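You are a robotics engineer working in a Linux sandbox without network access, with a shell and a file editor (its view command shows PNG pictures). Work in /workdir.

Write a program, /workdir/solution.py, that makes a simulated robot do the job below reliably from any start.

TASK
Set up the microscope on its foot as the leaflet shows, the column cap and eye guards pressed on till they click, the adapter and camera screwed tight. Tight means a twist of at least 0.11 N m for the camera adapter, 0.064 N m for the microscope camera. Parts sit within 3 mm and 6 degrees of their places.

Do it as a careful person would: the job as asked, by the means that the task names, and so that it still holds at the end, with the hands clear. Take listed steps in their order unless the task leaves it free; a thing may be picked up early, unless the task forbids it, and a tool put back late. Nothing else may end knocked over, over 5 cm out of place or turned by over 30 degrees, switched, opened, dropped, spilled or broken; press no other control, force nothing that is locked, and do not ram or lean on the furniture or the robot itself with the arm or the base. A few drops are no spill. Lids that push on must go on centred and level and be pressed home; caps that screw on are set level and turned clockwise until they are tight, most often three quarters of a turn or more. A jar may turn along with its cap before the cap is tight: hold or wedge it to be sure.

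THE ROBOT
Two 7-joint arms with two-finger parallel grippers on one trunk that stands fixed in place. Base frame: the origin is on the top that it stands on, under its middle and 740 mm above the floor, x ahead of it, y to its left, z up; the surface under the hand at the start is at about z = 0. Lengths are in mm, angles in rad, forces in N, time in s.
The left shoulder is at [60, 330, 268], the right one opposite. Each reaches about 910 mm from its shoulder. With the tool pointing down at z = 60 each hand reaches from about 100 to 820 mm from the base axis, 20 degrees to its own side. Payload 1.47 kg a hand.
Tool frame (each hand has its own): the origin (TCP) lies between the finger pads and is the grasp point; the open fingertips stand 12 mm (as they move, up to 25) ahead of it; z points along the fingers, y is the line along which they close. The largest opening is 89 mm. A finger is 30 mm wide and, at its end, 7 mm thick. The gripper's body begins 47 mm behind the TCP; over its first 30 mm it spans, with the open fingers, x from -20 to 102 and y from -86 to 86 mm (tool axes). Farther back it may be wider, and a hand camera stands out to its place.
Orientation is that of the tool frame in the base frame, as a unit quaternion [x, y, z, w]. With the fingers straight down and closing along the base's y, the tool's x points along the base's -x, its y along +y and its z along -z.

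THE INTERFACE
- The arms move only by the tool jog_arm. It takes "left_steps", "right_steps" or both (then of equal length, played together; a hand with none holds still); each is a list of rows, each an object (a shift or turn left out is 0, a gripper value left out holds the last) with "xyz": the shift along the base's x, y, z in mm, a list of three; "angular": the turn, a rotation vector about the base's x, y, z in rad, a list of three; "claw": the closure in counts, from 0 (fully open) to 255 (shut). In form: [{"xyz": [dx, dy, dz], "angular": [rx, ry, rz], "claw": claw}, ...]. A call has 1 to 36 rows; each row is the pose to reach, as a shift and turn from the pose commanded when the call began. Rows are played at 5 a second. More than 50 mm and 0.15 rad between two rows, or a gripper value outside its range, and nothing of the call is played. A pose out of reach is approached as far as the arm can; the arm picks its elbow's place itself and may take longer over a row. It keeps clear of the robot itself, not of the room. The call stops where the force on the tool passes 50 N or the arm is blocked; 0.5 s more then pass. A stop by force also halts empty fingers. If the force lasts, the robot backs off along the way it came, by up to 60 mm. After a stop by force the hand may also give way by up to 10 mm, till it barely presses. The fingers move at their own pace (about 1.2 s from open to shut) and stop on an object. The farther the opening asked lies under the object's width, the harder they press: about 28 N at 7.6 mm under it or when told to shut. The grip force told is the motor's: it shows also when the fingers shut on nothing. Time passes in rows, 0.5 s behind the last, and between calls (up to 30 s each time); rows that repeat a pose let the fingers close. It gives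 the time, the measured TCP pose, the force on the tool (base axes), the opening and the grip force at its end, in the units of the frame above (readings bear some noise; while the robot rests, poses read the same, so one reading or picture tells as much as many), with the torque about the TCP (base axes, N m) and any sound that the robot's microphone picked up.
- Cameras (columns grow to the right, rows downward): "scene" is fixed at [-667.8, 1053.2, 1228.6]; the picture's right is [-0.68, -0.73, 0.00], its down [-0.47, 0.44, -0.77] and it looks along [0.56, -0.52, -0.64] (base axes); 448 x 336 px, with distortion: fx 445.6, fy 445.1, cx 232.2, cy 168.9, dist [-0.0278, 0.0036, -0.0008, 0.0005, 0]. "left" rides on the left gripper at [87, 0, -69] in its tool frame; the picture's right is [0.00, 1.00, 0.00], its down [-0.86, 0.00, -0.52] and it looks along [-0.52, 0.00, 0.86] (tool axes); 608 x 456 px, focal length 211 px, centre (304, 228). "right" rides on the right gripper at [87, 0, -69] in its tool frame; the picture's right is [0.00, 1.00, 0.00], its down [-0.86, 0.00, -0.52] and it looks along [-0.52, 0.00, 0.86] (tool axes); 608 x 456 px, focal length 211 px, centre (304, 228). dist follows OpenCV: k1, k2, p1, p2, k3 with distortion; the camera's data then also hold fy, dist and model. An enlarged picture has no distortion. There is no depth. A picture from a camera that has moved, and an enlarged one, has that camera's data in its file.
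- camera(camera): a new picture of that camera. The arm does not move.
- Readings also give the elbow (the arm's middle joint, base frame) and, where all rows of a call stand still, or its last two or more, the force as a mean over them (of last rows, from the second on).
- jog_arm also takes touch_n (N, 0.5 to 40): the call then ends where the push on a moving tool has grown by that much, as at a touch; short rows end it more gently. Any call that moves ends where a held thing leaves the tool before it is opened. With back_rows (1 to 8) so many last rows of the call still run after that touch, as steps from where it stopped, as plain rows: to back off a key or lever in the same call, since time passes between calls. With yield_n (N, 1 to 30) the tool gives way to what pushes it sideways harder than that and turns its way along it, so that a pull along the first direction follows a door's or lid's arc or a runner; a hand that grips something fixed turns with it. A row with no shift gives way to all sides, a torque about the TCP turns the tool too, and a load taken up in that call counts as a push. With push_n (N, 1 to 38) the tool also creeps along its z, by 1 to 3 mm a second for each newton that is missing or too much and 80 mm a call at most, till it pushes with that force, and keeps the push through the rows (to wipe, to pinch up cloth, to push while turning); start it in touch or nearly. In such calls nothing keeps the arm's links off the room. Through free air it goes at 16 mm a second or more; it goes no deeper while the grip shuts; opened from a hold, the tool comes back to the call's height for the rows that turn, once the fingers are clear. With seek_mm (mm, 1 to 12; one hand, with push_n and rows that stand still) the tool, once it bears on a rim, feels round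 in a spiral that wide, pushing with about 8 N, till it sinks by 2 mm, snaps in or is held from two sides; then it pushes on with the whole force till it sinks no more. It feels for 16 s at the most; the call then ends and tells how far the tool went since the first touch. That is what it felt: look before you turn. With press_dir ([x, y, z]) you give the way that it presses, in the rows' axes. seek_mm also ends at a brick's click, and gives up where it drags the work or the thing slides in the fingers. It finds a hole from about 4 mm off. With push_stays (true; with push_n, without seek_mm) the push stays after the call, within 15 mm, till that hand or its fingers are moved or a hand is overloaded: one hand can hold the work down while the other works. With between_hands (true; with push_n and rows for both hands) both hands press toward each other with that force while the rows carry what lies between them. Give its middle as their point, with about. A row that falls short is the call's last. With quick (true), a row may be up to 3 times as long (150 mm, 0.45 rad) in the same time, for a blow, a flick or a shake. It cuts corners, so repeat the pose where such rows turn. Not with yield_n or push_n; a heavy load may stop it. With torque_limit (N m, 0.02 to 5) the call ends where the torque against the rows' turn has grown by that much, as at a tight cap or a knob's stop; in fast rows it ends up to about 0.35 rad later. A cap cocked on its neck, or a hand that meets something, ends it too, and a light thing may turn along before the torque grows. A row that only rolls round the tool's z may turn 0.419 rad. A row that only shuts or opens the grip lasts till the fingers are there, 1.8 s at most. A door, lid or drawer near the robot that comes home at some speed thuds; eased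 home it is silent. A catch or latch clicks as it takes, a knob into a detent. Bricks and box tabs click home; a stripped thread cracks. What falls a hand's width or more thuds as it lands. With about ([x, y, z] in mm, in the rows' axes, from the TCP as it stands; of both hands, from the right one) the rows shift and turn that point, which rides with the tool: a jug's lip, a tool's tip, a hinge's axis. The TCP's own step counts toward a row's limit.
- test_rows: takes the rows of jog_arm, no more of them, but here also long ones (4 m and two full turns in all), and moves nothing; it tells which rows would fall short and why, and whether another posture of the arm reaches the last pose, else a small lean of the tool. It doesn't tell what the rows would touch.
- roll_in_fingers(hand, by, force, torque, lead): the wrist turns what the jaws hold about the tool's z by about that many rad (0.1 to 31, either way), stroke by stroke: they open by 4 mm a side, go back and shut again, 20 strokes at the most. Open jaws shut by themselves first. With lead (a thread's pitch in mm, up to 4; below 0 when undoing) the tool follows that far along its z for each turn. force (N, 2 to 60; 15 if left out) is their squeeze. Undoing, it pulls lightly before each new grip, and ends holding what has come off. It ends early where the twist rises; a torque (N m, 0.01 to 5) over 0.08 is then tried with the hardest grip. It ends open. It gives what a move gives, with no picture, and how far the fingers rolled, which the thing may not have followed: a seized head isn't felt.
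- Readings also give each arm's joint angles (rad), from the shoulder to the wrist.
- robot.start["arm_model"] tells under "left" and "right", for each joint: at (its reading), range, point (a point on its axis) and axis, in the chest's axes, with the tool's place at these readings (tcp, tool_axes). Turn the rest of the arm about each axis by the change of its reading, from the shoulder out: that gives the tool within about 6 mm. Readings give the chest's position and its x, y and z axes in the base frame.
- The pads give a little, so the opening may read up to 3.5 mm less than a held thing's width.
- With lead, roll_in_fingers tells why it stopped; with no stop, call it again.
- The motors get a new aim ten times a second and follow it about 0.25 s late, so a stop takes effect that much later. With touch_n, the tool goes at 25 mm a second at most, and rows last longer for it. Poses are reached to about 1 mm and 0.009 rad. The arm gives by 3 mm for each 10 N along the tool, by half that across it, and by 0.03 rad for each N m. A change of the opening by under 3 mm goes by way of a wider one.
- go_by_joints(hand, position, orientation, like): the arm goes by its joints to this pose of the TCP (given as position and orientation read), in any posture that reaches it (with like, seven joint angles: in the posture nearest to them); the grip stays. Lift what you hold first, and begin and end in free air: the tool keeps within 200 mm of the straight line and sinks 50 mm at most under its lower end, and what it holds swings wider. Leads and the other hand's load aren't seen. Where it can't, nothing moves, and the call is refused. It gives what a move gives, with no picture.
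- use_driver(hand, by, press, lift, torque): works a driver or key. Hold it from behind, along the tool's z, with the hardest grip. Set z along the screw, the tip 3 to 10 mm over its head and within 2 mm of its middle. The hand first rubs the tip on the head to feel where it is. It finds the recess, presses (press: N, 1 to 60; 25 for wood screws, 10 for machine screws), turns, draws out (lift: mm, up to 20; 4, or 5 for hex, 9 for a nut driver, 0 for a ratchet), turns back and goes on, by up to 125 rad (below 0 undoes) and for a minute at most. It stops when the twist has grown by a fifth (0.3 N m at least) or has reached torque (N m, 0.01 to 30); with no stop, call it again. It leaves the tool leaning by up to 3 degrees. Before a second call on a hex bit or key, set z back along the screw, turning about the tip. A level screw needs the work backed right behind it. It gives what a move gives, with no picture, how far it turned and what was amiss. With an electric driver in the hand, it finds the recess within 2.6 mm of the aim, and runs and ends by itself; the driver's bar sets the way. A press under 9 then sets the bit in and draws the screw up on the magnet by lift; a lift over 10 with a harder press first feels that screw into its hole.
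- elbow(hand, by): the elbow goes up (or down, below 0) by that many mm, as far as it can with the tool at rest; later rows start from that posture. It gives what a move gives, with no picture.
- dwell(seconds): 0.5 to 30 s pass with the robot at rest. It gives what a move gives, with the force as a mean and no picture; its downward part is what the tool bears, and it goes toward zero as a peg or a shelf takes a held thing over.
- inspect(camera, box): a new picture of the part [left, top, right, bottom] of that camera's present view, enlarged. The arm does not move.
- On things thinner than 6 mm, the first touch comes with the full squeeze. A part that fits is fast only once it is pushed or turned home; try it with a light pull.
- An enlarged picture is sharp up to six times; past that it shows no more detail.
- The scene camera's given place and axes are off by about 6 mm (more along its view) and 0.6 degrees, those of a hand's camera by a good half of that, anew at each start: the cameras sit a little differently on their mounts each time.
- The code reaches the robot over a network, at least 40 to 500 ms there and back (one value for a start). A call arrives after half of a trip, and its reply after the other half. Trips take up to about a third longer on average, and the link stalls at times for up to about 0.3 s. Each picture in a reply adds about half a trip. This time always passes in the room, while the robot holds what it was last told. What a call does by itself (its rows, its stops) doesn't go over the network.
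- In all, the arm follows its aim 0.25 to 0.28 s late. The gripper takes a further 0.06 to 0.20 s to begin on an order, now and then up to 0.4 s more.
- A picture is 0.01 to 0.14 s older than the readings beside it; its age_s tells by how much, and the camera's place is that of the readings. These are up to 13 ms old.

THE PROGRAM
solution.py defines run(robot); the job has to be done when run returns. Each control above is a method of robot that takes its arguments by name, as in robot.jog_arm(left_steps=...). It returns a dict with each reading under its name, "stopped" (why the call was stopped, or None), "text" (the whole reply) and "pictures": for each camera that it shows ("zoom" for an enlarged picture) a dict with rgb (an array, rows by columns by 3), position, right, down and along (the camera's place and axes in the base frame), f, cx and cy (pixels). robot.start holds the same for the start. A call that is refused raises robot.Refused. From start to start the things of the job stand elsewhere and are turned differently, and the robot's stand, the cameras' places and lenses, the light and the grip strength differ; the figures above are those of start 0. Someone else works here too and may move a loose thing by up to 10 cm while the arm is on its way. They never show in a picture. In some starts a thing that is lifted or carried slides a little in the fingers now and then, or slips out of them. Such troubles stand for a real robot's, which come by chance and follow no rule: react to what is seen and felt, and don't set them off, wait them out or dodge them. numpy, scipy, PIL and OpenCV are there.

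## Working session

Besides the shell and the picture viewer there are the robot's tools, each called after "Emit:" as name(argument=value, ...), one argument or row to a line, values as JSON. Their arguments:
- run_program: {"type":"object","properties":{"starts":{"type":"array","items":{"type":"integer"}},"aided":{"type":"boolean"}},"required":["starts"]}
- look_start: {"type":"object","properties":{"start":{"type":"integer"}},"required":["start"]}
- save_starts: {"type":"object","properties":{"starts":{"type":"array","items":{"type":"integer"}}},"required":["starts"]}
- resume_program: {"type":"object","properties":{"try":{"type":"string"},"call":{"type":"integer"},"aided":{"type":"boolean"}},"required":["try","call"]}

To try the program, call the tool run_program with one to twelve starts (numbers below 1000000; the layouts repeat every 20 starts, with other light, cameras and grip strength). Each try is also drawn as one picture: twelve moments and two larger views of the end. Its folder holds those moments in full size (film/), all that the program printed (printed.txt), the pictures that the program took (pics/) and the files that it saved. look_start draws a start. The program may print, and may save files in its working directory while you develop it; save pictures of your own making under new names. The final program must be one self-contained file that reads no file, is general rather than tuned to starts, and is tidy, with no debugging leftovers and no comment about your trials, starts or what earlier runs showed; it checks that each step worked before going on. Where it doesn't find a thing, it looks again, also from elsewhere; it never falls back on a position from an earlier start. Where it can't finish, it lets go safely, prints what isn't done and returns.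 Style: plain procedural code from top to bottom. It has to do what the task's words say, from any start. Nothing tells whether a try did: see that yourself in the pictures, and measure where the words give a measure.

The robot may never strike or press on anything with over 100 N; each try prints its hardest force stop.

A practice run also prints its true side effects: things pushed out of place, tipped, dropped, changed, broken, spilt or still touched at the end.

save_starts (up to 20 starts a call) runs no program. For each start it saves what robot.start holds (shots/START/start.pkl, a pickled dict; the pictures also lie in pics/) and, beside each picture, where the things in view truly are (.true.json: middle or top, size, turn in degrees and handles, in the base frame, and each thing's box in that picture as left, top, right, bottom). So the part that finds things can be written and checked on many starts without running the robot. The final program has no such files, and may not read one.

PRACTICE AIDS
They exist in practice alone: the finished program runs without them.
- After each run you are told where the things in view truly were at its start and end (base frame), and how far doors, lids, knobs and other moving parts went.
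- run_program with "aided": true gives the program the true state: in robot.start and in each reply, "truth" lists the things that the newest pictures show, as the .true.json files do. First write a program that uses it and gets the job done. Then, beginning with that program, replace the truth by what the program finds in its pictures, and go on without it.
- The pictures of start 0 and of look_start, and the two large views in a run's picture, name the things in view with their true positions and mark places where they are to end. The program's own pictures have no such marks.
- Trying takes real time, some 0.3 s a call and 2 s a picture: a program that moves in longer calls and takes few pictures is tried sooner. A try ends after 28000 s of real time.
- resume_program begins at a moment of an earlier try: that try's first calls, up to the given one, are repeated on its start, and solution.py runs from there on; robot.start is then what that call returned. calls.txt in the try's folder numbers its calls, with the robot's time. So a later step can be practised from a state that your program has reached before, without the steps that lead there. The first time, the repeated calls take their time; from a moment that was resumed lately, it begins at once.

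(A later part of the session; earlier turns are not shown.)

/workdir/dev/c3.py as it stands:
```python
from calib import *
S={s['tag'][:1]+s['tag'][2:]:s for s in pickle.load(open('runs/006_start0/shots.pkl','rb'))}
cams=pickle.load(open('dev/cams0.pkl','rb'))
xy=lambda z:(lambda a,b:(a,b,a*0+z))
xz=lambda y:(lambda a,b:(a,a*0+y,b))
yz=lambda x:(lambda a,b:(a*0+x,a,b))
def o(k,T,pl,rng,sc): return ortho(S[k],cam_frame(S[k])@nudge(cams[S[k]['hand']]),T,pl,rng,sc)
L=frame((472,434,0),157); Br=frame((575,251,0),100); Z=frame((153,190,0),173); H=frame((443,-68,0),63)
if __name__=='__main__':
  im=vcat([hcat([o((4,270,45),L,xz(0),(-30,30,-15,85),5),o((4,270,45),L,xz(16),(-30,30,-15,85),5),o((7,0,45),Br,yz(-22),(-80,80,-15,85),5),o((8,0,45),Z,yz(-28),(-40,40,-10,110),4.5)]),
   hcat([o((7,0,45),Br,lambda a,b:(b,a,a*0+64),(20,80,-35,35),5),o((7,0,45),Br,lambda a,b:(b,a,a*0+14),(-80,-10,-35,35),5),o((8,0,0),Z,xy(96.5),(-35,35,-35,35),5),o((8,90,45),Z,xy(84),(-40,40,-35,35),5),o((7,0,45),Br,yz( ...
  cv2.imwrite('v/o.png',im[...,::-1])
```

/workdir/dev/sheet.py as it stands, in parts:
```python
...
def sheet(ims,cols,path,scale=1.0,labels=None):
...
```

```bash
cd /workdir && cat dev/calib.py && cat dev/models0.py && cat dev/grid.py && cat dev/sheet.py && cat solution.py | tail -80
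```

```text
import sys; sys.path.insert(0,'dev')
from grid import *
import geo
from sheet import sheet
class Builder:
    def __init__(s,fn): s.fn=fn
    def __call__(s,p,like=None):
        it=iter(like) if like else None
        def S(*a,**k): return solid(*a,counts=next(it)['counts'] if it else None,**k)
        return s.fn(type('P',(),p),S)
def prep(s):
    if 'img' not in s: s['img']=cv2.GaussianBlur(s['rgb'].astype(np.float32),(0,0),0.9)
    return s['img']
def fingers():
    return [([solid('k',34,40,-50,13,r=1,at=frame((0,sg*63,0)))],np.eye(4)) for sg in (1,-1)]+[([solid('k',60,170,-90,-44,r=1)],np.eye(4))]
def joint(obs,cams,free_cam,reaches,verbose=True,own=0):
    """obs: list of dict(fn,p,free,pose(4x4),posefree(list idx),shots). cams: hand->6 vec"""
    for reach in reaches:
        cols={}; 
        def col(k): return cols.setdefault(k,len(cols))
        rows=[]
        for oi,o in enumerate(obs):
            B=Builder(o['fn']); m=B(o['p'])
            dm={k:B({**o['p'],k:o['p'][k]+0.02},m) for k in o['free']}
            for s in o['shots']:
                C0=cam_frame(s)@nudge(s.get('own',np.zeros(6))); C=C0@nudge(cams[s['hand']]); T=o['pose']@s.get('rel',np.eye(4)) if 'held' not in s else s['held']@o['pose']
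                TC=frame(s['tcp']); TC[:3,:3]=Rot.from_quat(s['quat']).as_matrix()
                vis=visible(m,T,C[:3,3],[(f,TC@U) for f,U in fingers()]+s.get('others',[]))
                P=gather(m,vis,'P'); t=gather(m,vis,'t')
                uv,z=project(s,C,carry(T,P)); u2,_=project(s,C,carry(T,P+t*0.1))
                tt=unit(u2-uv); n=np.stack([-tt[:,1],tt[:,0]],1)
                ok=(uv[:,0]>4)&(uv[:,0]<603)&(uv[:,1]>4)&(uv[:,1]<451)
                if ok.sum()<5: continue
                sc=s['f']/np.median(z)
                off,w=find_edges(prep(s),uv,n,max(reach*sc,1.5)); w=w*ok
                w=w/(1+(off/max(reach*sc*0.4,0.6))**2)
                J={}
                def dv(P2,T2,C2,e): return ((project(s,C2,carry(T2,P2))[0]-uv)*n).sum(1)/e
                for k in o['free']: J[col((o.get('share',oi),k))]=dv(gather(dm[k],vis,'P'),T,C,0.02)
                for i in o['posefree']:
                    e=np.zeros(6); e[i]=1e-2 if i<3 else 1e-4
                    J[col((oi,i))]=dv(P,T@nudge(e),C,e[i])*(1 if i<3 else 0.01)
                if s['hand'] in free_cam:
                  for i in range(6):
                    e=np.zeros(6); e[i]=1e-2 if i<3 else 1e-4
                    J[col((s['hand'],i))]=dv(P,T,C0@nudge(cams[s['hand']]+e),e[i])*(1 if i<3 else 0.003)
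                if own:
                  for i in range(6):
                    e=np.zeros(6); e[i]=1e-2 if i<3 else 1e-4
                    J[col((id(s),i))]=dv(P,T,C0@nudge(cams[s['hand']]+e),e[i])*(1 if i<3 else 0.003)
                rows.append((J,off,w)); s['dbg']=(uv,n,off,w); s['res']=np.sqrt((w*off**2).sum()/w.sum())/sc
        N=len(cols); H=np.eye(N)*3; g=np.zeros(N)
        for J,off,w in rows:
            idx=list(J); A=np.stack([J[i] for i in idx],1)
            H[np.ix_(idx,idx)]+=A.T@(A*w[:,None]); g[idx]+=A.T@(w*off)
        if own:
          for o in obs:
            for s in o['shots']:
              for i in range(6):
                if (id(s),i) in cols:
                  c=cols[(id(s),i)]; H[c,c]+=own; g[c]-=own*s.get('own',np.zeros(6))[i]/(1 if i<3 else 0.003)
        x=np.linalg.solve(H,g)
        if own:
          for o in obs:
            for s in o['shots']:
              if (id(s),0) in cols: s['own']=s.get('own',np.zeros(6))+np.array([x[cols[(id(s),i)]]*(1 if i<3 else 0.003) for i in range(6)])
        for oi,o in enumerate(obs):
            for k in o['free']:
                if (o.get('share',oi),k) in cols: o['p'][k]+=x[cols[(o.get('share',oi),k)]]
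            e=np.zeros(6)
            for i in o['posefree']:
                if (oi,i) in cols: e[i]=x[cols[(oi,i)]]*(1 if i<3 else 0.01)
            o['pose']=o['pose']@nudge(e)
        for h in free_cam:
            cams[h]=cams[h]+np.array([x[cols[(h,i)]]*(1 if i<3 else 0.003) for i in range(6)])
    if verbose:
        for o in obs:
            print(o['fn'].__name__,np.round(o['pose'][:3,3],2),np.round(Rot.from_matrix(o['pose'][:3,:3]).as_euler('ZYX',degrees=True),2),{k:round(float(v),2) for k,v in o['p'].items() if k in o['free']},np.round([s.get('res',0) for s in o['shots']],2))
            if own>0 and verbose>1:
                for s in o['shots']: print('    ',s['tag'],np.round(s['own'][:3],2),np.round(np.degrees(s['own'][3:]),2))
        for h in free_cam: print(h,np.round(cams[h][:3],2),np.round(np.degrees(cams[h][3:]),3))
def draw(s):
    im=(255*(s['rgb']/255.)**0.7).astype(np.uint8).copy()
    uv,n,off,w=s['dbg']
    for p,ww in zip(uv,w):
        cv2.circle(im,tuple((p*16).astype(int)),14,(0,255,0) if ww>0.15 else (255,0,0),-1,cv2.LINE_AA,4)
    return im[::-1,::-1]
from geo import *
def foot(p,S):
    return [S('white',164,220,0,p.h,p.r,p.b,0),
      S('white',p.sw,p.sd,p.h,78,p.sr,p.sb,0,hole=(p.hw,p.hd,0.3,p.lead,60),at=frame((0,p.sy,0))),
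      S('black',p.fw,p.fd,p.h,p.fh,p.fr,p.fb,0,hole=(p.iw,p.id,.3,p.fl,p.fh-p.h),at=frame((0,p.fy,0)))]+\
      [S('metal',p.pw,p.pd,p.h,p.ph,1,1,0,at=frame((s*p.px,p.py,0))) for s in (1,-1)]
P_foot=dict(h=14,r=18,b=2,sw=52,sd=42,sr=4,sb=0.5,hw=37,hd=27,lead=2,sy=82,fw=90,fd=64,fh=17,fr=3,fb=.6,iw=81.5,id=55.5,fl=.8,fy=-15,pw=8,pd=13,ph=26,px=65,py=-15)
def clamp(p,S):
    return [S('yellow',80,54,0,p.h,p.r,p.b,p.b)]+[S('black',p.jw,p.jd,p.h,15,1,.5,0,at=frame((s*p.jx,0,0))) for s in (1,-1)]+\
      [S('black',p.ew,p.ed,p.h,15,1,.5,0,at=frame((s*p.ex,t*p.ey,0))) for s in (1,-1) for t in (1,-1)]
P_clamp=dict(h=12,r=3,b=1,jw=9.5,jd=42,jx=31.5,ew=12,ed=6,ex=24,ey=18.5)
def board(p,S):
    return [S('green',52,30,p.z0,p.z1,p.r),S('metal',p.sw,p.sd,p.z1,p.sz,.3,at=frame((p.sx,0,0))),S('black',p.cw,p.cw,p.z1,p.cz,.2,at=frame((p.cx,0,0)))]
P_board=dict(z0=12,z1=13.6,r=2,sw=19,sd=24,sz=15,sx=-13.5,cw=12,cz=14.6,cx=9.5)
def rod(S,shade,dia,a,b,bevel=0.,foot=0.,hole=None):
    a=np.array(a,float); v=np.array(b)-a; n=np.linalg.norm(v)
    T=frame(a); T[:3,:3]=Rot.align_vectors([v/n],[[0,0,1]])[0].as_matrix()
    return S(shade,dia,dia,0,n,99,bevel,foot,hole,at=T)
def lamp(p,S):
    return [S('black',p.w,p.d,0,p.h,p.r,p.b,0),rod(S,'metal',p.sd,(0,0,p.h),(p.x1,0,p.z1)),rod(S,'metal',p.sd,(p.x1,0,p.z1),(p.x2,0,p.z2)),rod(S,'metal',p.sd,(p.x2,0,p.z2),(p.x3,0,p.z3)),
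       rod(S,'black',p.hd,(p.x3,0,p.z3),(p.x4,0,p.z4),0,p.hb)]
P_lamp=dict(w=25,d=32,h=24,r=4,b=1.5,sd=6,x1=-3,z1=44,x2=1,z2=57,x3=8,z3=62,x4=22.5,z4=50.5,hd=18,hb=2)
def bracket(p,S):
    return [S('white',p.w,p.d,0,p.h,p.r,hole=(p.hw,p.hd,.3,0.05,p.h)),
      S('white',p.bw,p.bd,0,p.bh,p.br,p.bb,0,at=frame((0,p.by,0))),
      S('white',p.rd,p.rd,0,p.rh,hole=(p.ri,p.ri,99,p.rl,p.rh),at=frame((0,p.ry,0)))]+\
      [rod(S,'black',p.kd,(s*p.bw/2,p.ky,p.kz),(s*p.kx,p.ky,p.kz),p.kb) for s in (1,-1)]
P_bracket=dict(w=52,d=42,h=64,r=5,hw=37,hd=27,bw=48,bd=44,bh=46,br=3,bb=2.5,by=-43,rd=63,rh=16,ri=47,rl=2,ry=-95,kd=34,ky=-42,kz=24,kx=38,kb=2)
def zoom(p,S):
    return [S('white',p.w,p.d,p.z0,p.z1,p.r,p.b,p.f),S('black',p.bd,p.bd,0,p.z0),S('metal',p.tw,p.td,p.z1,p.tz,p.tr,p.tb,0)]+\
      [rod(S,'black',p.kd,(s*p.w/2,0,p.kz),(s*p.kx,0,p.kz),p.kb) for s in (1,-1)]
P_zoom=dict(w=54,d=56,z0=28,z1=84,r=6,b=1.5,f=1,bd=46,tw=32,td=24,tz=96.5,tr=2,tb=1.5,kd=24,kz=45,kx=37,kb=1.5)
def sleeve(p,S): return [S('blue',p.w,p.d,0,p.h,p.r,hole=(p.hw,p.hd,.3,p.lead,p.h))]
P_sleeve=dict(w=47,d=37,h=36,r=4,hw=37,hd=27,lead=1.7)
def column(p,S): return [S('metal',p.w,p.d,0,p.h,p.r,p.b,p.b),S('metal',p.sd,p.sd,p.h,p.sh,99,p.sb,0)]
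P_column=dict(w=36,d=26,h=184,r=2,b=1.5,sd=16,sh=194,sb=1.5)
def cap(p,S): return [S('black',p.d,p.d,0,p.h,99,p.b,0)]
P_cap=dict(d=30,h=14,b=2.5)
def guard(p,S): return [S('black',p.d,p.d,0,p.h,hole=(p.i,p.i,99,p.l,p.h))]
P_guard=dict(d=35,h=14,i=27,l=2)
def eyepiece(p,S): return [S('metal',p.bd,p.bd,0,p.z1),S('black',p.d,p.d,p.z1,p.z2,99,p.b,p.f),S('black',p.td,p.td,p.z2,p.z3,99,p.tb,0),S('blue',p.ld,p.ld,p.z3,p.z3+.3)]
P_eyepiece=dict(bd=23,z1=17,d=30,z2=42,b=1.5,f=1,td=26,z3=49,tb=1.5,ld=18)
def adapter(p,S): return [S('metal',p.d,p.d,0,p.h,99,p.b,0),S('black',p.td,p.td,p.h,p.th,99,p.tb,0)]
P_adapter=dict(d=32,h=29,b=1.5,td=24,th=35,tb=1)
import sys; sys.path.insert(0,'dev')
from geo import *
import pickle
def ortho(s,C,T,plane,rng,sc=5,step=10):
    # plane: function (a,b)->local xyz
    a=np.arange(rng[0],rng[1],1/sc); b=np.arange(rng[3],rng[2],-1/sc)
    A,B=np.meshgrid(a,b); P=carry(T,np.stack(plane(A,B),-1))
    uv,_=project(s,C,P)
    im=cv2.remap(s['rgb'],uv[...,0].astype(np.float32),uv[...,1].astype(np.float32),cv2.INTER_CUBIC)
    im=(255*(im/255.)**0.75).astype(np.uint8); g=im.copy()
    for x in range(int(np.ceil(rng[0]/step))*step,int(rng[1]),step):
        u=int(round((x-rng[0])*sc)); cv2.line(g,(u,0),(u,g.shape[0]),(0,255,255),1); cv2.putText(im,str(x),(u+1,10),0,.35,(255,255,0)); cv2.putText(g,str(x),(u+1,10),0,.35,(255,255,0))
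    for y in range(int(np.ceil(rng[2]/step))*step,int(rng[3]),step):
        v=int(round((rng[3]-y)*sc)); cv2.line(g,(0,v),(g.shape[1],v),(0,255,255),1); cv2.putText(im,str(y),(1,v-1),0,.35,(255,255,0)); cv2.putText(g,str(y),(1,v-1),0,.35,(255,255,0))
    return cv2.addWeighted(im,.7,g,.3,0)
def hcat(L):
    h=max(i.shape[0] for i in L)
    return np.hstack([np.pad(i,((0,h-i.shape[0]),(0,4),(0,0))) for i in L])
def vcat(L):
    w=max(i.shape[1] for i in L)
    return np.vstack([np.pad(i,((0,4),(0,w-i.shape[1]),(0,0))) for i in L])
import pickle,sys,numpy as np,cv2
def sheet(ims,cols,path,scale=1.0,labels=None):
    h,w=ims[0].shape[:2]; h=int(h*scale); w=int(w*scale)
    W=np.zeros((h*((len(ims)+cols-1)//cols),w*cols,3),np.uint8)
    for k,im in enumerate(ims):
        im=cv2.resize(np.ascontiguousarray(im),(w,h),interpolation=cv2.INTER_AREA)
        if labels: cv2.putText(im,str(labels[k]),(4,14),0,0.45,(255,255,0),1)
        W[h*(k//cols):h*(k//cols+1),w*(k%cols):w*(k%cols+1)]=im
    cv2.imwrite(path,W[...,::-1])
        return np.array(s.r[h+'_position'], float), Rot.from_quat(s.r[h+'_orientation'])
    def upd(s,r):
        s.r.update({k:v for k,v in r.items() if k!='pictures'}); return r
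    def rows(s,h,p,R,step=45,ang=0.14):
        p0,R0=s.pose(h); d=np.array(p)-p0; w=(R*R0.inv()).as_rotvec()
        n=int(max(np.linalg.norm(d)/step, np.linalg.norm(w)/ang))+1
        return [dict(xyz=list(d*(i+1)/n), angular=list(w*(i+1)/n)) for i in range(n)]
    def move(s,h,p,R,**k):
        return s.upd(s.robot.jog_arm(**{h+'_steps':s.rows(h,p,R)},**k))
    def go(s,h,p,R,**k):
        return s.upd(s.robot.go_by_joints(hand=h,position=list(map(float,p)),orientation=list(R.as_quat()),**k))
    def cam(s,h):
        p,R=s.pose(h)
        return p+R.apply([87,0,-69]), R.apply([0,1,0]), R.apply([-.8557,0,-.5174]), R.apply([-.5174,0,.8557])
    def zoom(s,h,P,rad,tag=None):
        c,r,d,a=s.cam(h); v=np.array(P)-c
        f=s.robot.start['pictures'][h]['f']
        u=304+f*(v@r)/(v@a); w=228+f*(v@d)/(v@a); hh=max(38,f*rad/(v@a)); hh=min(hh,228); hw=hh*4/3
        u=np.clip(u,hw,608-hw); w=np.clip(w,hh,456-hh)
        rep=s.robot.inspect(camera=h,box=[u-hw,w-hh,u+hw,w+hh])
        z=dict(rep['pictures']['zoom']); z.update(tag=tag,hand=h,tcp=s.pose(h)[0],quat=s.pose(h)[1].as_quat())
        s.shots.append(z); return z
    def snap(s,h,tag=None):
        z=dict(s.robot.camera(camera=h)['pictures'][h]); z.update(tag=tag,hand=h,tcp=s.pose(h)[0],quat=s.pose(h)[1].as_quat())
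        s.shots.append(z); return z
    def save(s,name='shots.pkl'):
        pickle.dump(s.shots,open(name,'wb'))
def tip(g): return -30+np.sqrt(54.7**2-(g/2-9.4)**2)
def claw(g): return int(np.clip(round(255*(1-g/89)),0,255))
def run(robot):
    d=Dev(robot)
    log=open('log.txt','w')
    def Ry(a): return Rot.from_euler('y',a,degrees=True)
    def off(c,yaw,o): return np.array([*c,0.])+Rz(yaw).apply(o)
    jobs={'right':[('camera',off((109.5,-26),0,[0,0,0]),41.3,46,22,20,40),
        ('head',off((443,-68),63,[0,25,0]),63-90,52,24,30,70),
        ('adapter',off((341.2,-52.6),0,[0,0,0]),30,32,15,18,30),
        ('guard',off((175,74.2),0,[0,0,0]),90,35,4,7,25),
        ('eyepiece',off((225.2,5.4),0,[0,0,0]),45,30,28,25,35),
        ('zoom',off((152.4,190.3),0,[0,0,0]),173.2-90,54,60,48,65)],
      'left':[('lamp',off((478.5,431),0,[0,0,0]),157.1-180,31.5,5,25,40),
        ('cap',off((509.1,363.1),0,[0,0,0]),0,30,4,7,25),
        ('bracket',off((522.4,241.5),99.7,[0,0,0]),99.7-90,51,34,32,60),
        ('column',off((628.4,375.6),0,[0,0,0]),3.5,26,155,20,40),
        ('sleeve',off((378.6,537.8),0,[0,0,0]),-127.2+90,47,20,18,35)]}
    for h in ('right','left'):
        v='left' if h=='right' else 'right'; sg=1 if h=='right' else -1
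        d.go(v,[330,sg*330,330],DOWN)
        for name,c,yaw,w,zt,zc,rad in jobs[h]:
            R=Rz(yaw)*DOWN; z=zt+tip(w); top=330 if name=='column' else 240
            d.go(h,[c[0],c[1],top],R)
            d.upd(robot.jog_arm(**{h+'_steps':[dict(claw=claw(w+22))]}))
            d.move(h,[c[0],c[1],z+15],R); d.move(h,[c[0],c[1],z],R)
            r=d.upd(robot.jog_arm(**{h+'_steps':[dict(claw=255)]}))
            p0,R0=d.pose(h)
            print(name,r[h+'_finger_gap'],r[h+'_grasp_force'],r[h+'_ft_force'],file=log)
            d.move(h,[c[0],c[1],top],R); r=d.upd(robot.dwell(seconds=1))
            print('   ',r[h+'_finger_gap'],r[h+'_mean force'],r[h+'_wrist_torque'],file=log,flush=True)
            def shot(hh,tag):
                p,Rr=d.pose(h); P=p+Rr.apply([0,0,z-zc])
                s=d.zoom(hh,P,rad*1.15,(name,tag)); s.update(holder=(p,Rr.as_quat()),grasp=(p0,R0.as_quat()),gap=d.r[h+'_finger_gap'])
            shot(h,'own')
            H=380 if name=='column' else 250
            d.go(h,[330,-sg*20,H],Rz(sg*90)*DOWN)
            d.go(v,[330,sg*200,260],Rz(-sg*90)*Ry(-70)*DOWN)
            shot(v,'front')
            d.move(h,[330,-sg*20,H],Rz(0)*DOWN); shot(v,'side')
            if name!='column':
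                d.move(h,[330,-sg*20,H],Rz(sg*90)*DOWN)
                d.move(h,[330,-sg*20,H],Rz(sg*90)*Ry(-60)*DOWN); shot(v,'under')
                d.move(h,[330,-sg*20,H],Rz(sg*90)*DOWN)
            d.go(v,[330,sg*400,330],DOWN)
            d.go(h,[c[0],c[1],top],R)
            d.move(h,p0+[0,0,10],R); r=d.move(h,p0+[0,0,-2],R,touch_n=4)
            print('   ',r['stopped'],d.pose(h)[0]-p0,file=log)
            d.upd(robot.jog_arm(**{h+'_steps':[dict(claw=claw(w+22))]}))
            d.move(h,[c[0],c[1],top],R)
            d.save()
        d.upd(robot.jog_arm(**{h+'_steps':[dict(claw=0)]}))
        d.go(h,[330,-sg*330,330],DOWN)
```

View /workdir/v/o.png

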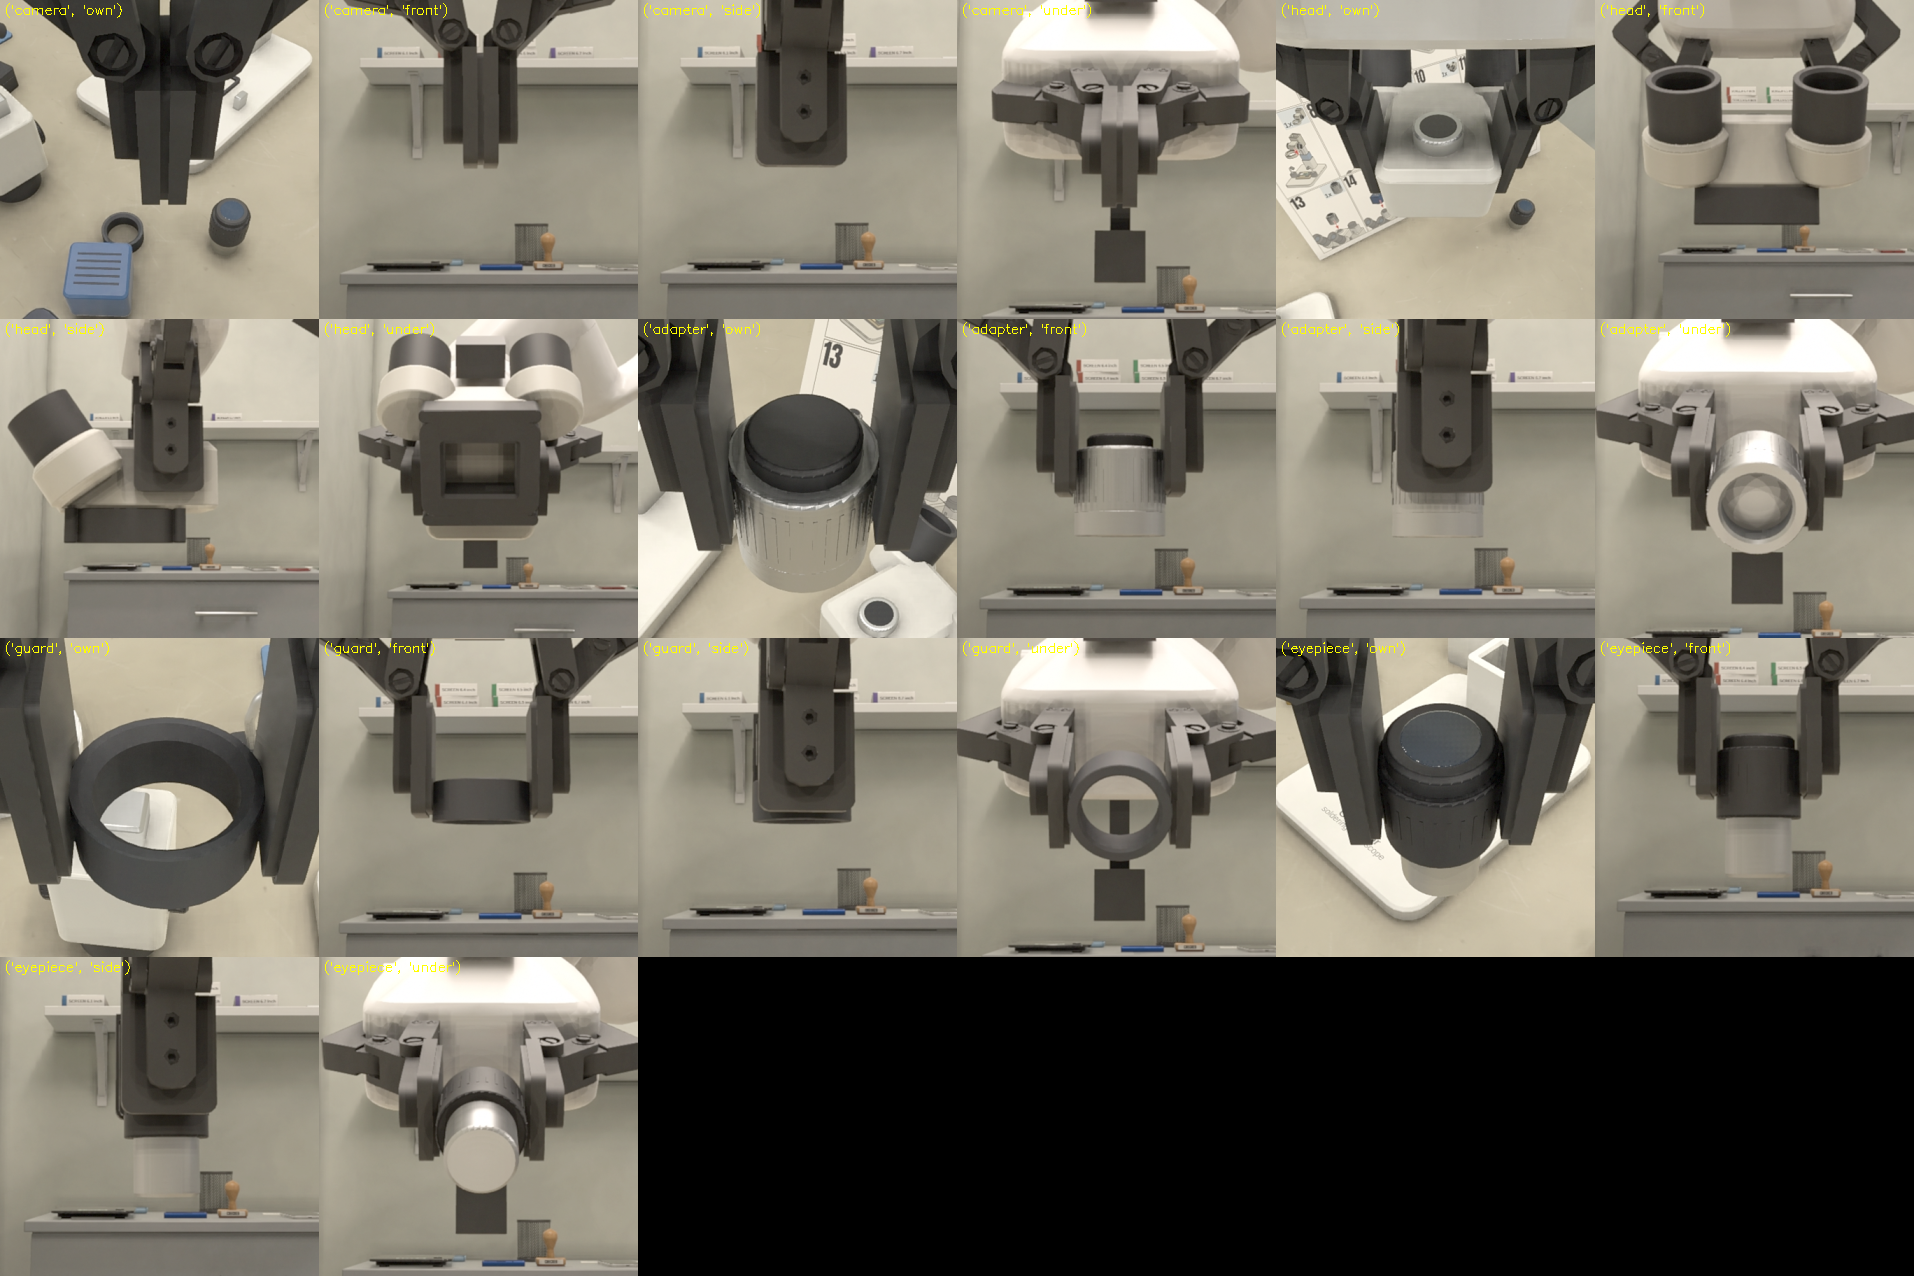

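```bash
cd /workdir && cat dev/c7.py; cat dev/c5.py; python -c "
import sys; sys.path.insert(0,'dev')
import pickle,numpy as np
from sheet import sheet
S=pickle.load(open('runs/009_start0/shots.pkl','rb'))
L=[s for s in S if s['tag'][0]=='head']
sheet([(255*(s['rgb']/255.)**0.7).astype('uint8')[::-1,::-1] for s in L],2,'v/o.png',1.3,[s['tag'] for s in L])
print([s['tag'] for s in pickle.load(open('runs/006_start0/shots.pkl','rb'))])
print(L[0].keys())
"; cat runs/009_start0/log.txt
```

```text
from c3 import *
S=pickle.load(open('runs/006_start0/shots.pkl','rb'))
for s in S:
    if s['tag'][1]=='wide' and s['hand']=='right':
        im=s['rgb'].astype(int); m=((im[...,2]-im[...,0])>25).astype(np.uint8)
        n,l,st,c=cv2.connectedComponentsWithStats(m)
        if n<2: continue
        k=1+st[1:,4].argmax()
        C=cam_frame(s)@nudge(cams['right']); v=C[:3,:3]@[(c[k,0]-303.5)/s['f'],(c[k,1]-227.5)/s['f'],1]
        print(s['tag'],st[k,4],(C[:3,3]+v*(28-C[2,3])/v[2]).round())
        if s['tag'][0]==14: cv2.imwrite('v/o.png',ortho(s,C,np.eye(4),xy(40),(50,170,-70,50),3,10)[...,::-1])
from c3 import *
im=vcat([hcat([o((9,0,45),H,yz(-33),(-60,60,-15,95),4.5),o((9,0,45),H,yz(-26),(-60,60,-15,95),4.5),o((9,0,0),H,xy(52),(-60,60,-60,60),4.5)]),
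   hcat([o((9,90,45),H,xz(-20),(-60,60,-15,95),4.5),o((9,270,45),H,xz(49),(-60,60,-15,95),4.5),o((9,180,45),H,xy(52),(-60,60,-60,60),4.5)])])
cv2.imwrite('v/o2.png',im[...,::-1])
[(0, 'microscope foot', 0, 0), (0, 'wide'), (0, 'microscope foot', 0, 45), (0, 'microscope foot', 90, 45), (0, 'microscope foot', 180, 45), (0, 'microscope foot', 270, 45), (1, 'board clamp', 0, 0), (1, 'wide'), (1, 'board clamp', 0, 45), (1, 'board clamp', 90, 45), (1, 'board clamp', 180, 45), (1, 'board clamp', 270, 45), (2, 'practice board', 0, 0), (2, 'wide'), (2, 'practice board', 0, 45), (2, 'practice board', 90, 45), (2, 'practice board', 180, 45), (2, 'practice board', 270, 45), (3, 'spot lamp', 0, 0), (3, 'wide'), (3, 'spot lamp', 90, 45), (3, 'spot lamp', 180, 45), (3, 'spot lamp', 270, 45), (4, 'spot lamp', 0, 0), (4, 'wide'), (4, 'spot lamp', 0, 45), (4, 'spot lamp', 90, 45), (4, 'spot lamp', 180, 45), (4, 'spot lamp', 270, 45), (5, 'microscope column', 0, 45), (5, 'microscope column', 90, 45), (5, 'microscope column', 270, 45), (6, 'spacer sleeve', 0, 0), (6, 'wide'), (6, 'spacer sleeve', 0, 45), (6, 'spacer sleeve', 90, 45), (6, 'spacer sleeve', 180, 45), (6, 'spacer sleeve', 270, 45), (7, 'focus bracket', 0, 45), (7, 'focus bracket', 180, 45), (7, 'focus bracket', 270, 45), (8, 'zoom body', 0, 0), (8, 'wide'), (8, 'zoom body', 0, 45), (8, 'zoom body', 90, 45), (8, 'zoom body', 180, 45), (8, 'zoom body', 270, 45), (12, 'column cap', 0, 0), (12, 'wide'), (12, 'column cap', 0, 45), (12, 'column cap', 90, 45), (9, 'prism head', 0, 0), (9, 'wide'), (9, 'prism head', 0, 45), (9, 'prism head', 90, 45), (9, 'prism head', 180, 45), (9, 'prism head', 270, 45), (10, 'microscope eyepiece', 0, 0), (10, 'wide'), (10, 'microscope eyepiece', 0, 45), (10, 'microscope eyepiece', 180, 45), (10, 'microscope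 eyepiece', 270, 45), (11, 'microscope eyepiece', 0, 0), (11, 'wide'), (11, 'microscope eyepiece', 0, 45), (11, 'microscope eyepiece', 90, 45), (11, 'microscope eyepiece', 180, 45), (11, 'microscope eyepiece', 270, 45), (13, 'eye guard', 0, 45), (13, 'eye guard', 180, 45), (13, 'eye guard', 270, 45), (14, 'eye guard', 0, 0), (14, 'wide'), (14, 'eye guard', 0, 45), (14, 'eye guard', 90, 45), (14, 'eye guard', 270, 45), (15, 'camera adapter', 0, 0), (15, 'wide'), (15, 'camera adapter', 0, 45), (15, 'camera adapter', 90, 45), (15, 'camera adapter', 180, 45), (15, 'camera adapter', 270, 45), (16, 'microscope camera', 0, 0), (16, 'wide'), (16, 'microscope camera', 0, 45), (16, 'microscope camera', 90, 45), (16, 'microscope camera', 180, 45), (16, 'microscope camera', 270, 45)]
dict_keys(['position', 'right', 'down', 'along', 'f', 'cx', 'cy', 'age_s', 'rgb', 'tag', 'hand', 'tcp', 'quat', 'holder', 'grasp', 'gap'])
camera 0.2 22.5 [0.3, 0.2, 0.2]
    0.2 [-0.08, 0.01, 0.26] [0.01, 0.01, 0.0]
    None [ 0.3 -1.  -3.1]
head 54.2 27.6 [1.4, 0.3, -0.4]
    54.2 [-0.04, 0.08, -4.51] [0.05, 0.11, 0.03]
    stopped in row 1 (right hand): the force on the tool changed by as much as was asked; the commanded pose now lies on the row's line, as far along as the tool got [ 0.4  0.8 -0.1]
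adapter 31.7 28.6 [-0.4, -0.6, 1.5]
    31.7 [0.01, -0.17, -0.59] [0.0, -0.02, 0.01]
    stopped in row 1 (right hand): the force on the tool changed by as much as was asked; the commanded pose now lies on the row's line, as far along as the tool got [ 1.2 -0.4 -0.1]
guard 34.6 28.0 [0.0, 0.1, 0.9]
    34.6 [0.4, -0.12, -0.06] [-0.03, 0.0, 0.01]
    stopped in row 1 (right hand): the force on the tool changed by as much as was asked; the commanded pose now lies on the row's line, as far along as the tool got [-0.4  0.  -0.4]
eyepiece 29.9 27.7 [0.4, -0.5, 0.3]
    29.9 [0.11, 0.0, -0.65] [-0.01, -0.01, 0.0]
    stopped in row 1 (right hand): the force on the tool changed by as much as was asked; the commanded pose now lies on the row's line, as far along as the tool got [1.  0.5 0. ]
```

View /workdir/v/o.png

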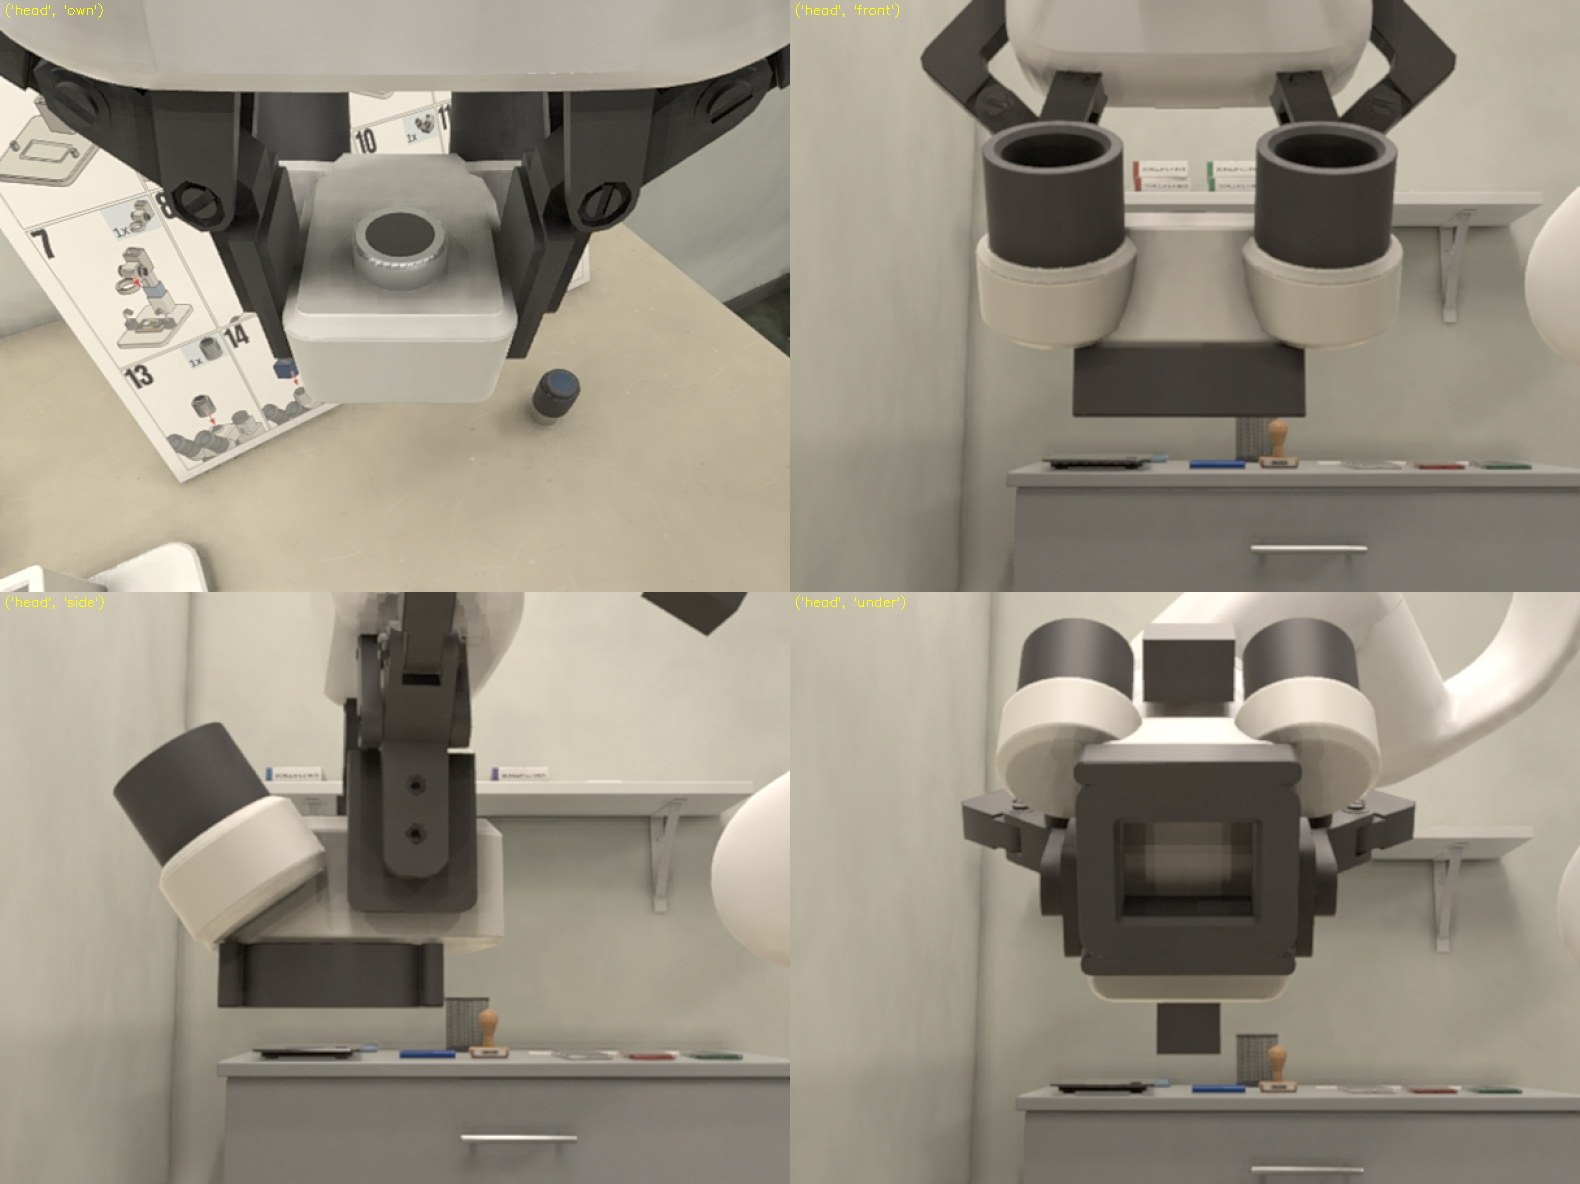

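```bash
cd /workdir && cat dev/c3.py dev/c2.py | head -80; python - <<'E'
import json
t=json.load(open('shots/0/pics/000_scene.true.json')) if __import__('os').path.exists('shots/0/pics/000_scene.true.json') else None
import glob
print(glob.glob('shots/0/*'),glob.glob('shots/0/pics/*'))
print(json.dumps(t)[:2500])
E
```

```text
from calib import *
S={s['tag'][:1]+s['tag'][2:]:s for s in pickle.load(open('runs/006_start0/shots.pkl','rb'))}
cams=pickle.load(open('dev/cams0.pkl','rb'))
xy=lambda z:(lambda a,b:(a,b,a*0+z))
xz=lambda y:(lambda a,b:(a,a*0+y,b))
yz=lambda x:(lambda a,b:(a*0+x,a,b))
def o(k,T,pl,rng,sc): return ortho(S[k],cam_frame(S[k])@nudge(cams[S[k]['hand']]),T,pl,rng,sc)
L=frame((472,434,0),157); Br=frame((575,251,0),100); Z=frame((153,190,0),173); H=frame((443,-68,0),63)
if __name__=='__main__':
  im=vcat([hcat([o((4,270,45),L,xz(0),(-30,30,-15,85),5),o((4,270,45),L,xz(16),(-30,30,-15,85),5),o((7,0,45),Br,yz(-22),(-80,80,-15,85),5),o((8,0,45),Z,yz(-28),(-40,40,-10,110),4.5)]),
   hcat([o((7,0,45),Br,lambda a,b:(b,a,a*0+64),(20,80,-35,35),5),o((7,0,45),Br,lambda a,b:(b,a,a*0+14),(-80,-10,-35,35),5),o((8,0,0),Z,xy(96.5),(-35,35,-35,35),5),o((8,90,45),Z,xy(84),(-40,40,-35,35),5),o((7,0,45),Br,yz(-38),(-30,30,-5,65),5)])])
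  cv2.imwrite('v/o.png',im[...,::-1])
from calib import *
from models0 import *
from scipy.optimize import least_squares
S=pickle.load(open('runs/007_start0/shots.pkl','rb'))
B=frame((272,405,0),-90)
# register the board plane to a reference rectified picture, collect plane points
sc=10
def rect(s,C,T=B):
    a=np.arange(-30,30,1/sc); b=np.arange(-19,19,1/sc); A,Bb=np.meshgrid(a,b)
    uv,_=project(s,C,carry(T,np.stack([A,Bb,A*0+13.6],-1)))
    return cv2.remap(s['rgb'][...,0].astype(np.float32),uv[...,0].astype(np.float32),uv[...,1].astype(np.float32),cv2.INTER_CUBIC)
def hp(x): return cv2.GaussianBlur(x,(0,0),1.5)-cv2.GaussianBlur(x,(0,0),6)
ref=hp(rect(S[0],cam_frame(S[0])))
obs=[]
pat=[(330,115),(500,110),(500,270),(400,290),(330,260),(420,90)]
for s in S:
    im=hp(rect(s,cam_frame(s))); im=np.pad(im,80)
    r=cv2.matchTemplate(im,ref[70:310,300:540],cv2.TM_CCOEFF_NORMED); _,v,_,l=cv2.minMaxLoc(r); dx,dy=l[0]-80-300,l[1]-80-70
    if v<0.3: continue
    pts=[]
    for (x,y) in pat:
        w=im[y+dy+80-40:y+dy+80+40,x+dx+80-40:x+dx+80+40]
        r=cv2.matchTemplate(w,ref[y-28:y+28,x-28:x+28],cv2.TM_CCOEFF_NORMED); _,v,_,(i,j)=cv2.minMaxLoc(r)
        if v<0.5 or i in(0,24) or j in (0,24): pts.append([np.nan]*2); continue
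        fx=.5*(r[j,i-1]-r[j,i+1])/(r[j,i-1]-2*r[j,i]+r[j,i+1]); fy=.5*(r[j-1,i]-r[j+1,i])/(r[j-1,i]-2*r[j,i]+r[j+1,i])
        P=[(x+dx+i+fx-12)/sc-30,(y+dy+j+fy-12)/sc-19,13.6]
        pts.append(project(s,cam_frame(s),carry(B,P))[0])
    obs.append((s,np.array(pts)))
print(len(obs))
M=np.eye(4); M[:3,:3]=Rot.from_matrix(np.array([[0,1,0],[-.8557,0,-.5174],[-.5174,0,.8557]]).T).as_matrix(); M[:3,3]=[87,0,-69]
def tcp(s):
    T=frame(s['tcp']); T[:3,:3]=Rot.from_quat(s['quat']).as_matrix(); return T
def mixed(s):
    C=cam_frame(s); C[:3,3]=s['tcp']+C[:3,:3]@M[:3,:3].T@M[:3,3]; return C
P0=np.array([carry(B,[x/sc-30,y/sc-19,13.6]) for x,y in pat])
for name,fn in (('pic',cam_frame),('tcp',lambda s:tcp(s)@M),('mixed',mixed)):
    def res(x,flat=True):
        P=P0.copy(); P[:,:2]+=x[6:].reshape(-1,2); out=[]
        for s,u in obs:
            uv,z=project(s,fn(s)@nudge(x[:6]),P); out.append((uv-u)*z[:,None]/s['f'])
        return np.nan_to_num(np.array(out)).ravel() if flat else np.array(out)
    r=least_squares(res,np.zeros(18)); R=res(r.x,False)
    print(name,np.sqrt(np.nanmean(R**2)).round(3),r.x[:3].round(2),np.degrees(r.x[3:6]).round(3))
    print(np.round(np.nanmean(R,1),2).T)
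print([s['tag'][0] for s,_ in obs])
A=[];b=[]
for s in S+[s for s in pickle.load(open('runs/006_start0/shots.pkl','rb')) if s['hand']=='left']:
    R=cam_frame(s)[:3,:3]@M[:3,:3].T
    A.append(np.hstack([R,np.eye(3)])); b.append(s['position']-mixed(s)[:3,3])
x=np.linalg.lstsq(np.vstack(A),np.concatenate(b),rcond=1e-2)[0]; print(x.round(2))
print(np.round([bb-a@x for a,bb in zip(A,b)],1).T[:,::2])
print(np.round([s['tcp'] for s in S+[s for s in pickle.load(open('runs/006_start0/shots.pkl','rb')) if s['hand']=='left']]).T[:,::2].astype(int))
['shots/0/start.pkl', 'shots/0/pics'] ['shots/0/pics/000_scene.png', 'shots/0/pics/000_left.json', 'shots/0/pics/000_left.png', 'shots/0/pics/000_scene.json', 'shots/0/pics/000_scene.true.json', 'shots/0/pics/000_right.true.json', 'shots/0/pics/000_right.png', 'shots/0/pics/000_left.true.json', 'shots/0/pics/000_right.json']
{"time_s": 0.0, "things": [{"name": "microscope foot", "centre": [370.0, 150.0, 39.0], "size": [164.0, 220.0, 78.0], "yaw": -90.0, "tilt": 0, "foot_top_z": [0.0, 78.0], "box": [190, 155, 228, 204]}, {"name": "board clamp", "centre": [391.0, 311.0, 8.0], "size": [80.0, 54.0, 15.0], "yaw": -48.0, "tilt": 0, "foot_top_z": [0.0, 15.0], "box": [177, 189, 194, 206]}, {"name": "practice board", "centre": [272.0, 405.0, 14.0], "size": [52.0, 30.0, 3.0], "yaw": -90.0, "tilt": 0, "foot_top_z": [12.0, 15.0], "box": [178, 218, 194, 230]}, {"name": "spot lamp", "centre": [237.0, 310.0, 34.0], "size": [40.0, 32.0, 69.0], "yaw": 9.0, "tilt": 0, "foot_top_z": [0.0, 69.0], "box": [207, 205, 218, 224]}, {"name": "spot lamp", "centre": [472.0, 434.0, 34.0], "size": [40.0, 32.0, 69.0], "yaw": 157.0, "tilt": 0, "foot_top_z": [0.0, 69.0], "box": [144, 190, 153, 204]}, {"name": "microscope column", "centre": [628.0, 376.0, 97.0], "size":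 [36.0, 26.0, 194.0], "yaw": 4.0, "tilt": 0, "foot_top_z": [0.0, 194.0], "box": [128, 139, 144, 180]}, {"name": "spacer sleeve", "centre": [379.0, 538.0, 18.0], "size": [47.0, 37.0, 36.0], "yaw": -127.0, "tilt": 0, "foot_top_z": [0.0, 36.0], "box": [132, 218, 146, 233]}, {"name": "focus bracket", "centre": [575.0, 251.0, 32.0], "size": [76.0, 148.0, 64.0], "yaw": 100.0, "tilt": 0, "foot_top_z": [0.0, 64.0], "box": [156, 159, 187, 180]}, {"name": "zoom body", "centre": [153.0, 190.0, 48.0], "size": [74.0, 56.0, 96.0], "yaw": 173.0, "tilt": 0, "foot_top_z": [0.0, 97.0], "box": [256, 199, 261, 218]}, {"name": "prism head", "centre": [443.0, -68.0, 35.0], "size": [100.0, 98.0, 70.0], "yaw": 63.0, "tilt": 0, "foot_top_z": [0.0, 70.0], "box": [234, 136, 256, 156]}, {"name": "microscope eyepiece", "centre": [225.0, 5.0, 25.0], "size": [30.0, 30.0, 49.0], "yaw": -176.0, "tilt": 0, "foot_top_z": [0.0, 49.0]}, {"name": "microscope eyepiece", "centre": [452.0, -213.0, 25.0], "size": [30.0, 30.0, 49.0], "yaw": 121.0, "tilt": 0, "foot_top_z": [0.0, 49.0], "box": [263, 129, 271, 140]}, {"name": "column cap", "centre": [509.0, 363.0, 7.0], "size": [30.0, 30.0, 14.0], "yaw": -41.0, "tilt": 0, "foot_top_z": [0.0, 14.0], "box": [154, 185, 162, 192]}, {"name": "eye guard", "centre": [175.0, 74.0, 7.0], "size": [35.0, 35.0, 14.0], "yaw": 180.0, "tilt": 0, "foot_top_z": [0.0, 14.0], "box": [263, 193, 272, 202]}, {"name": "eye guard", "centre": [134.0, -257.0, 7.0], "size": [35.0, 35.0, 14.0], "yaw": -137.0, "tilt": 0, "foot_top_z": [0.0, 14.0], "box": [323, 162, 329,
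```

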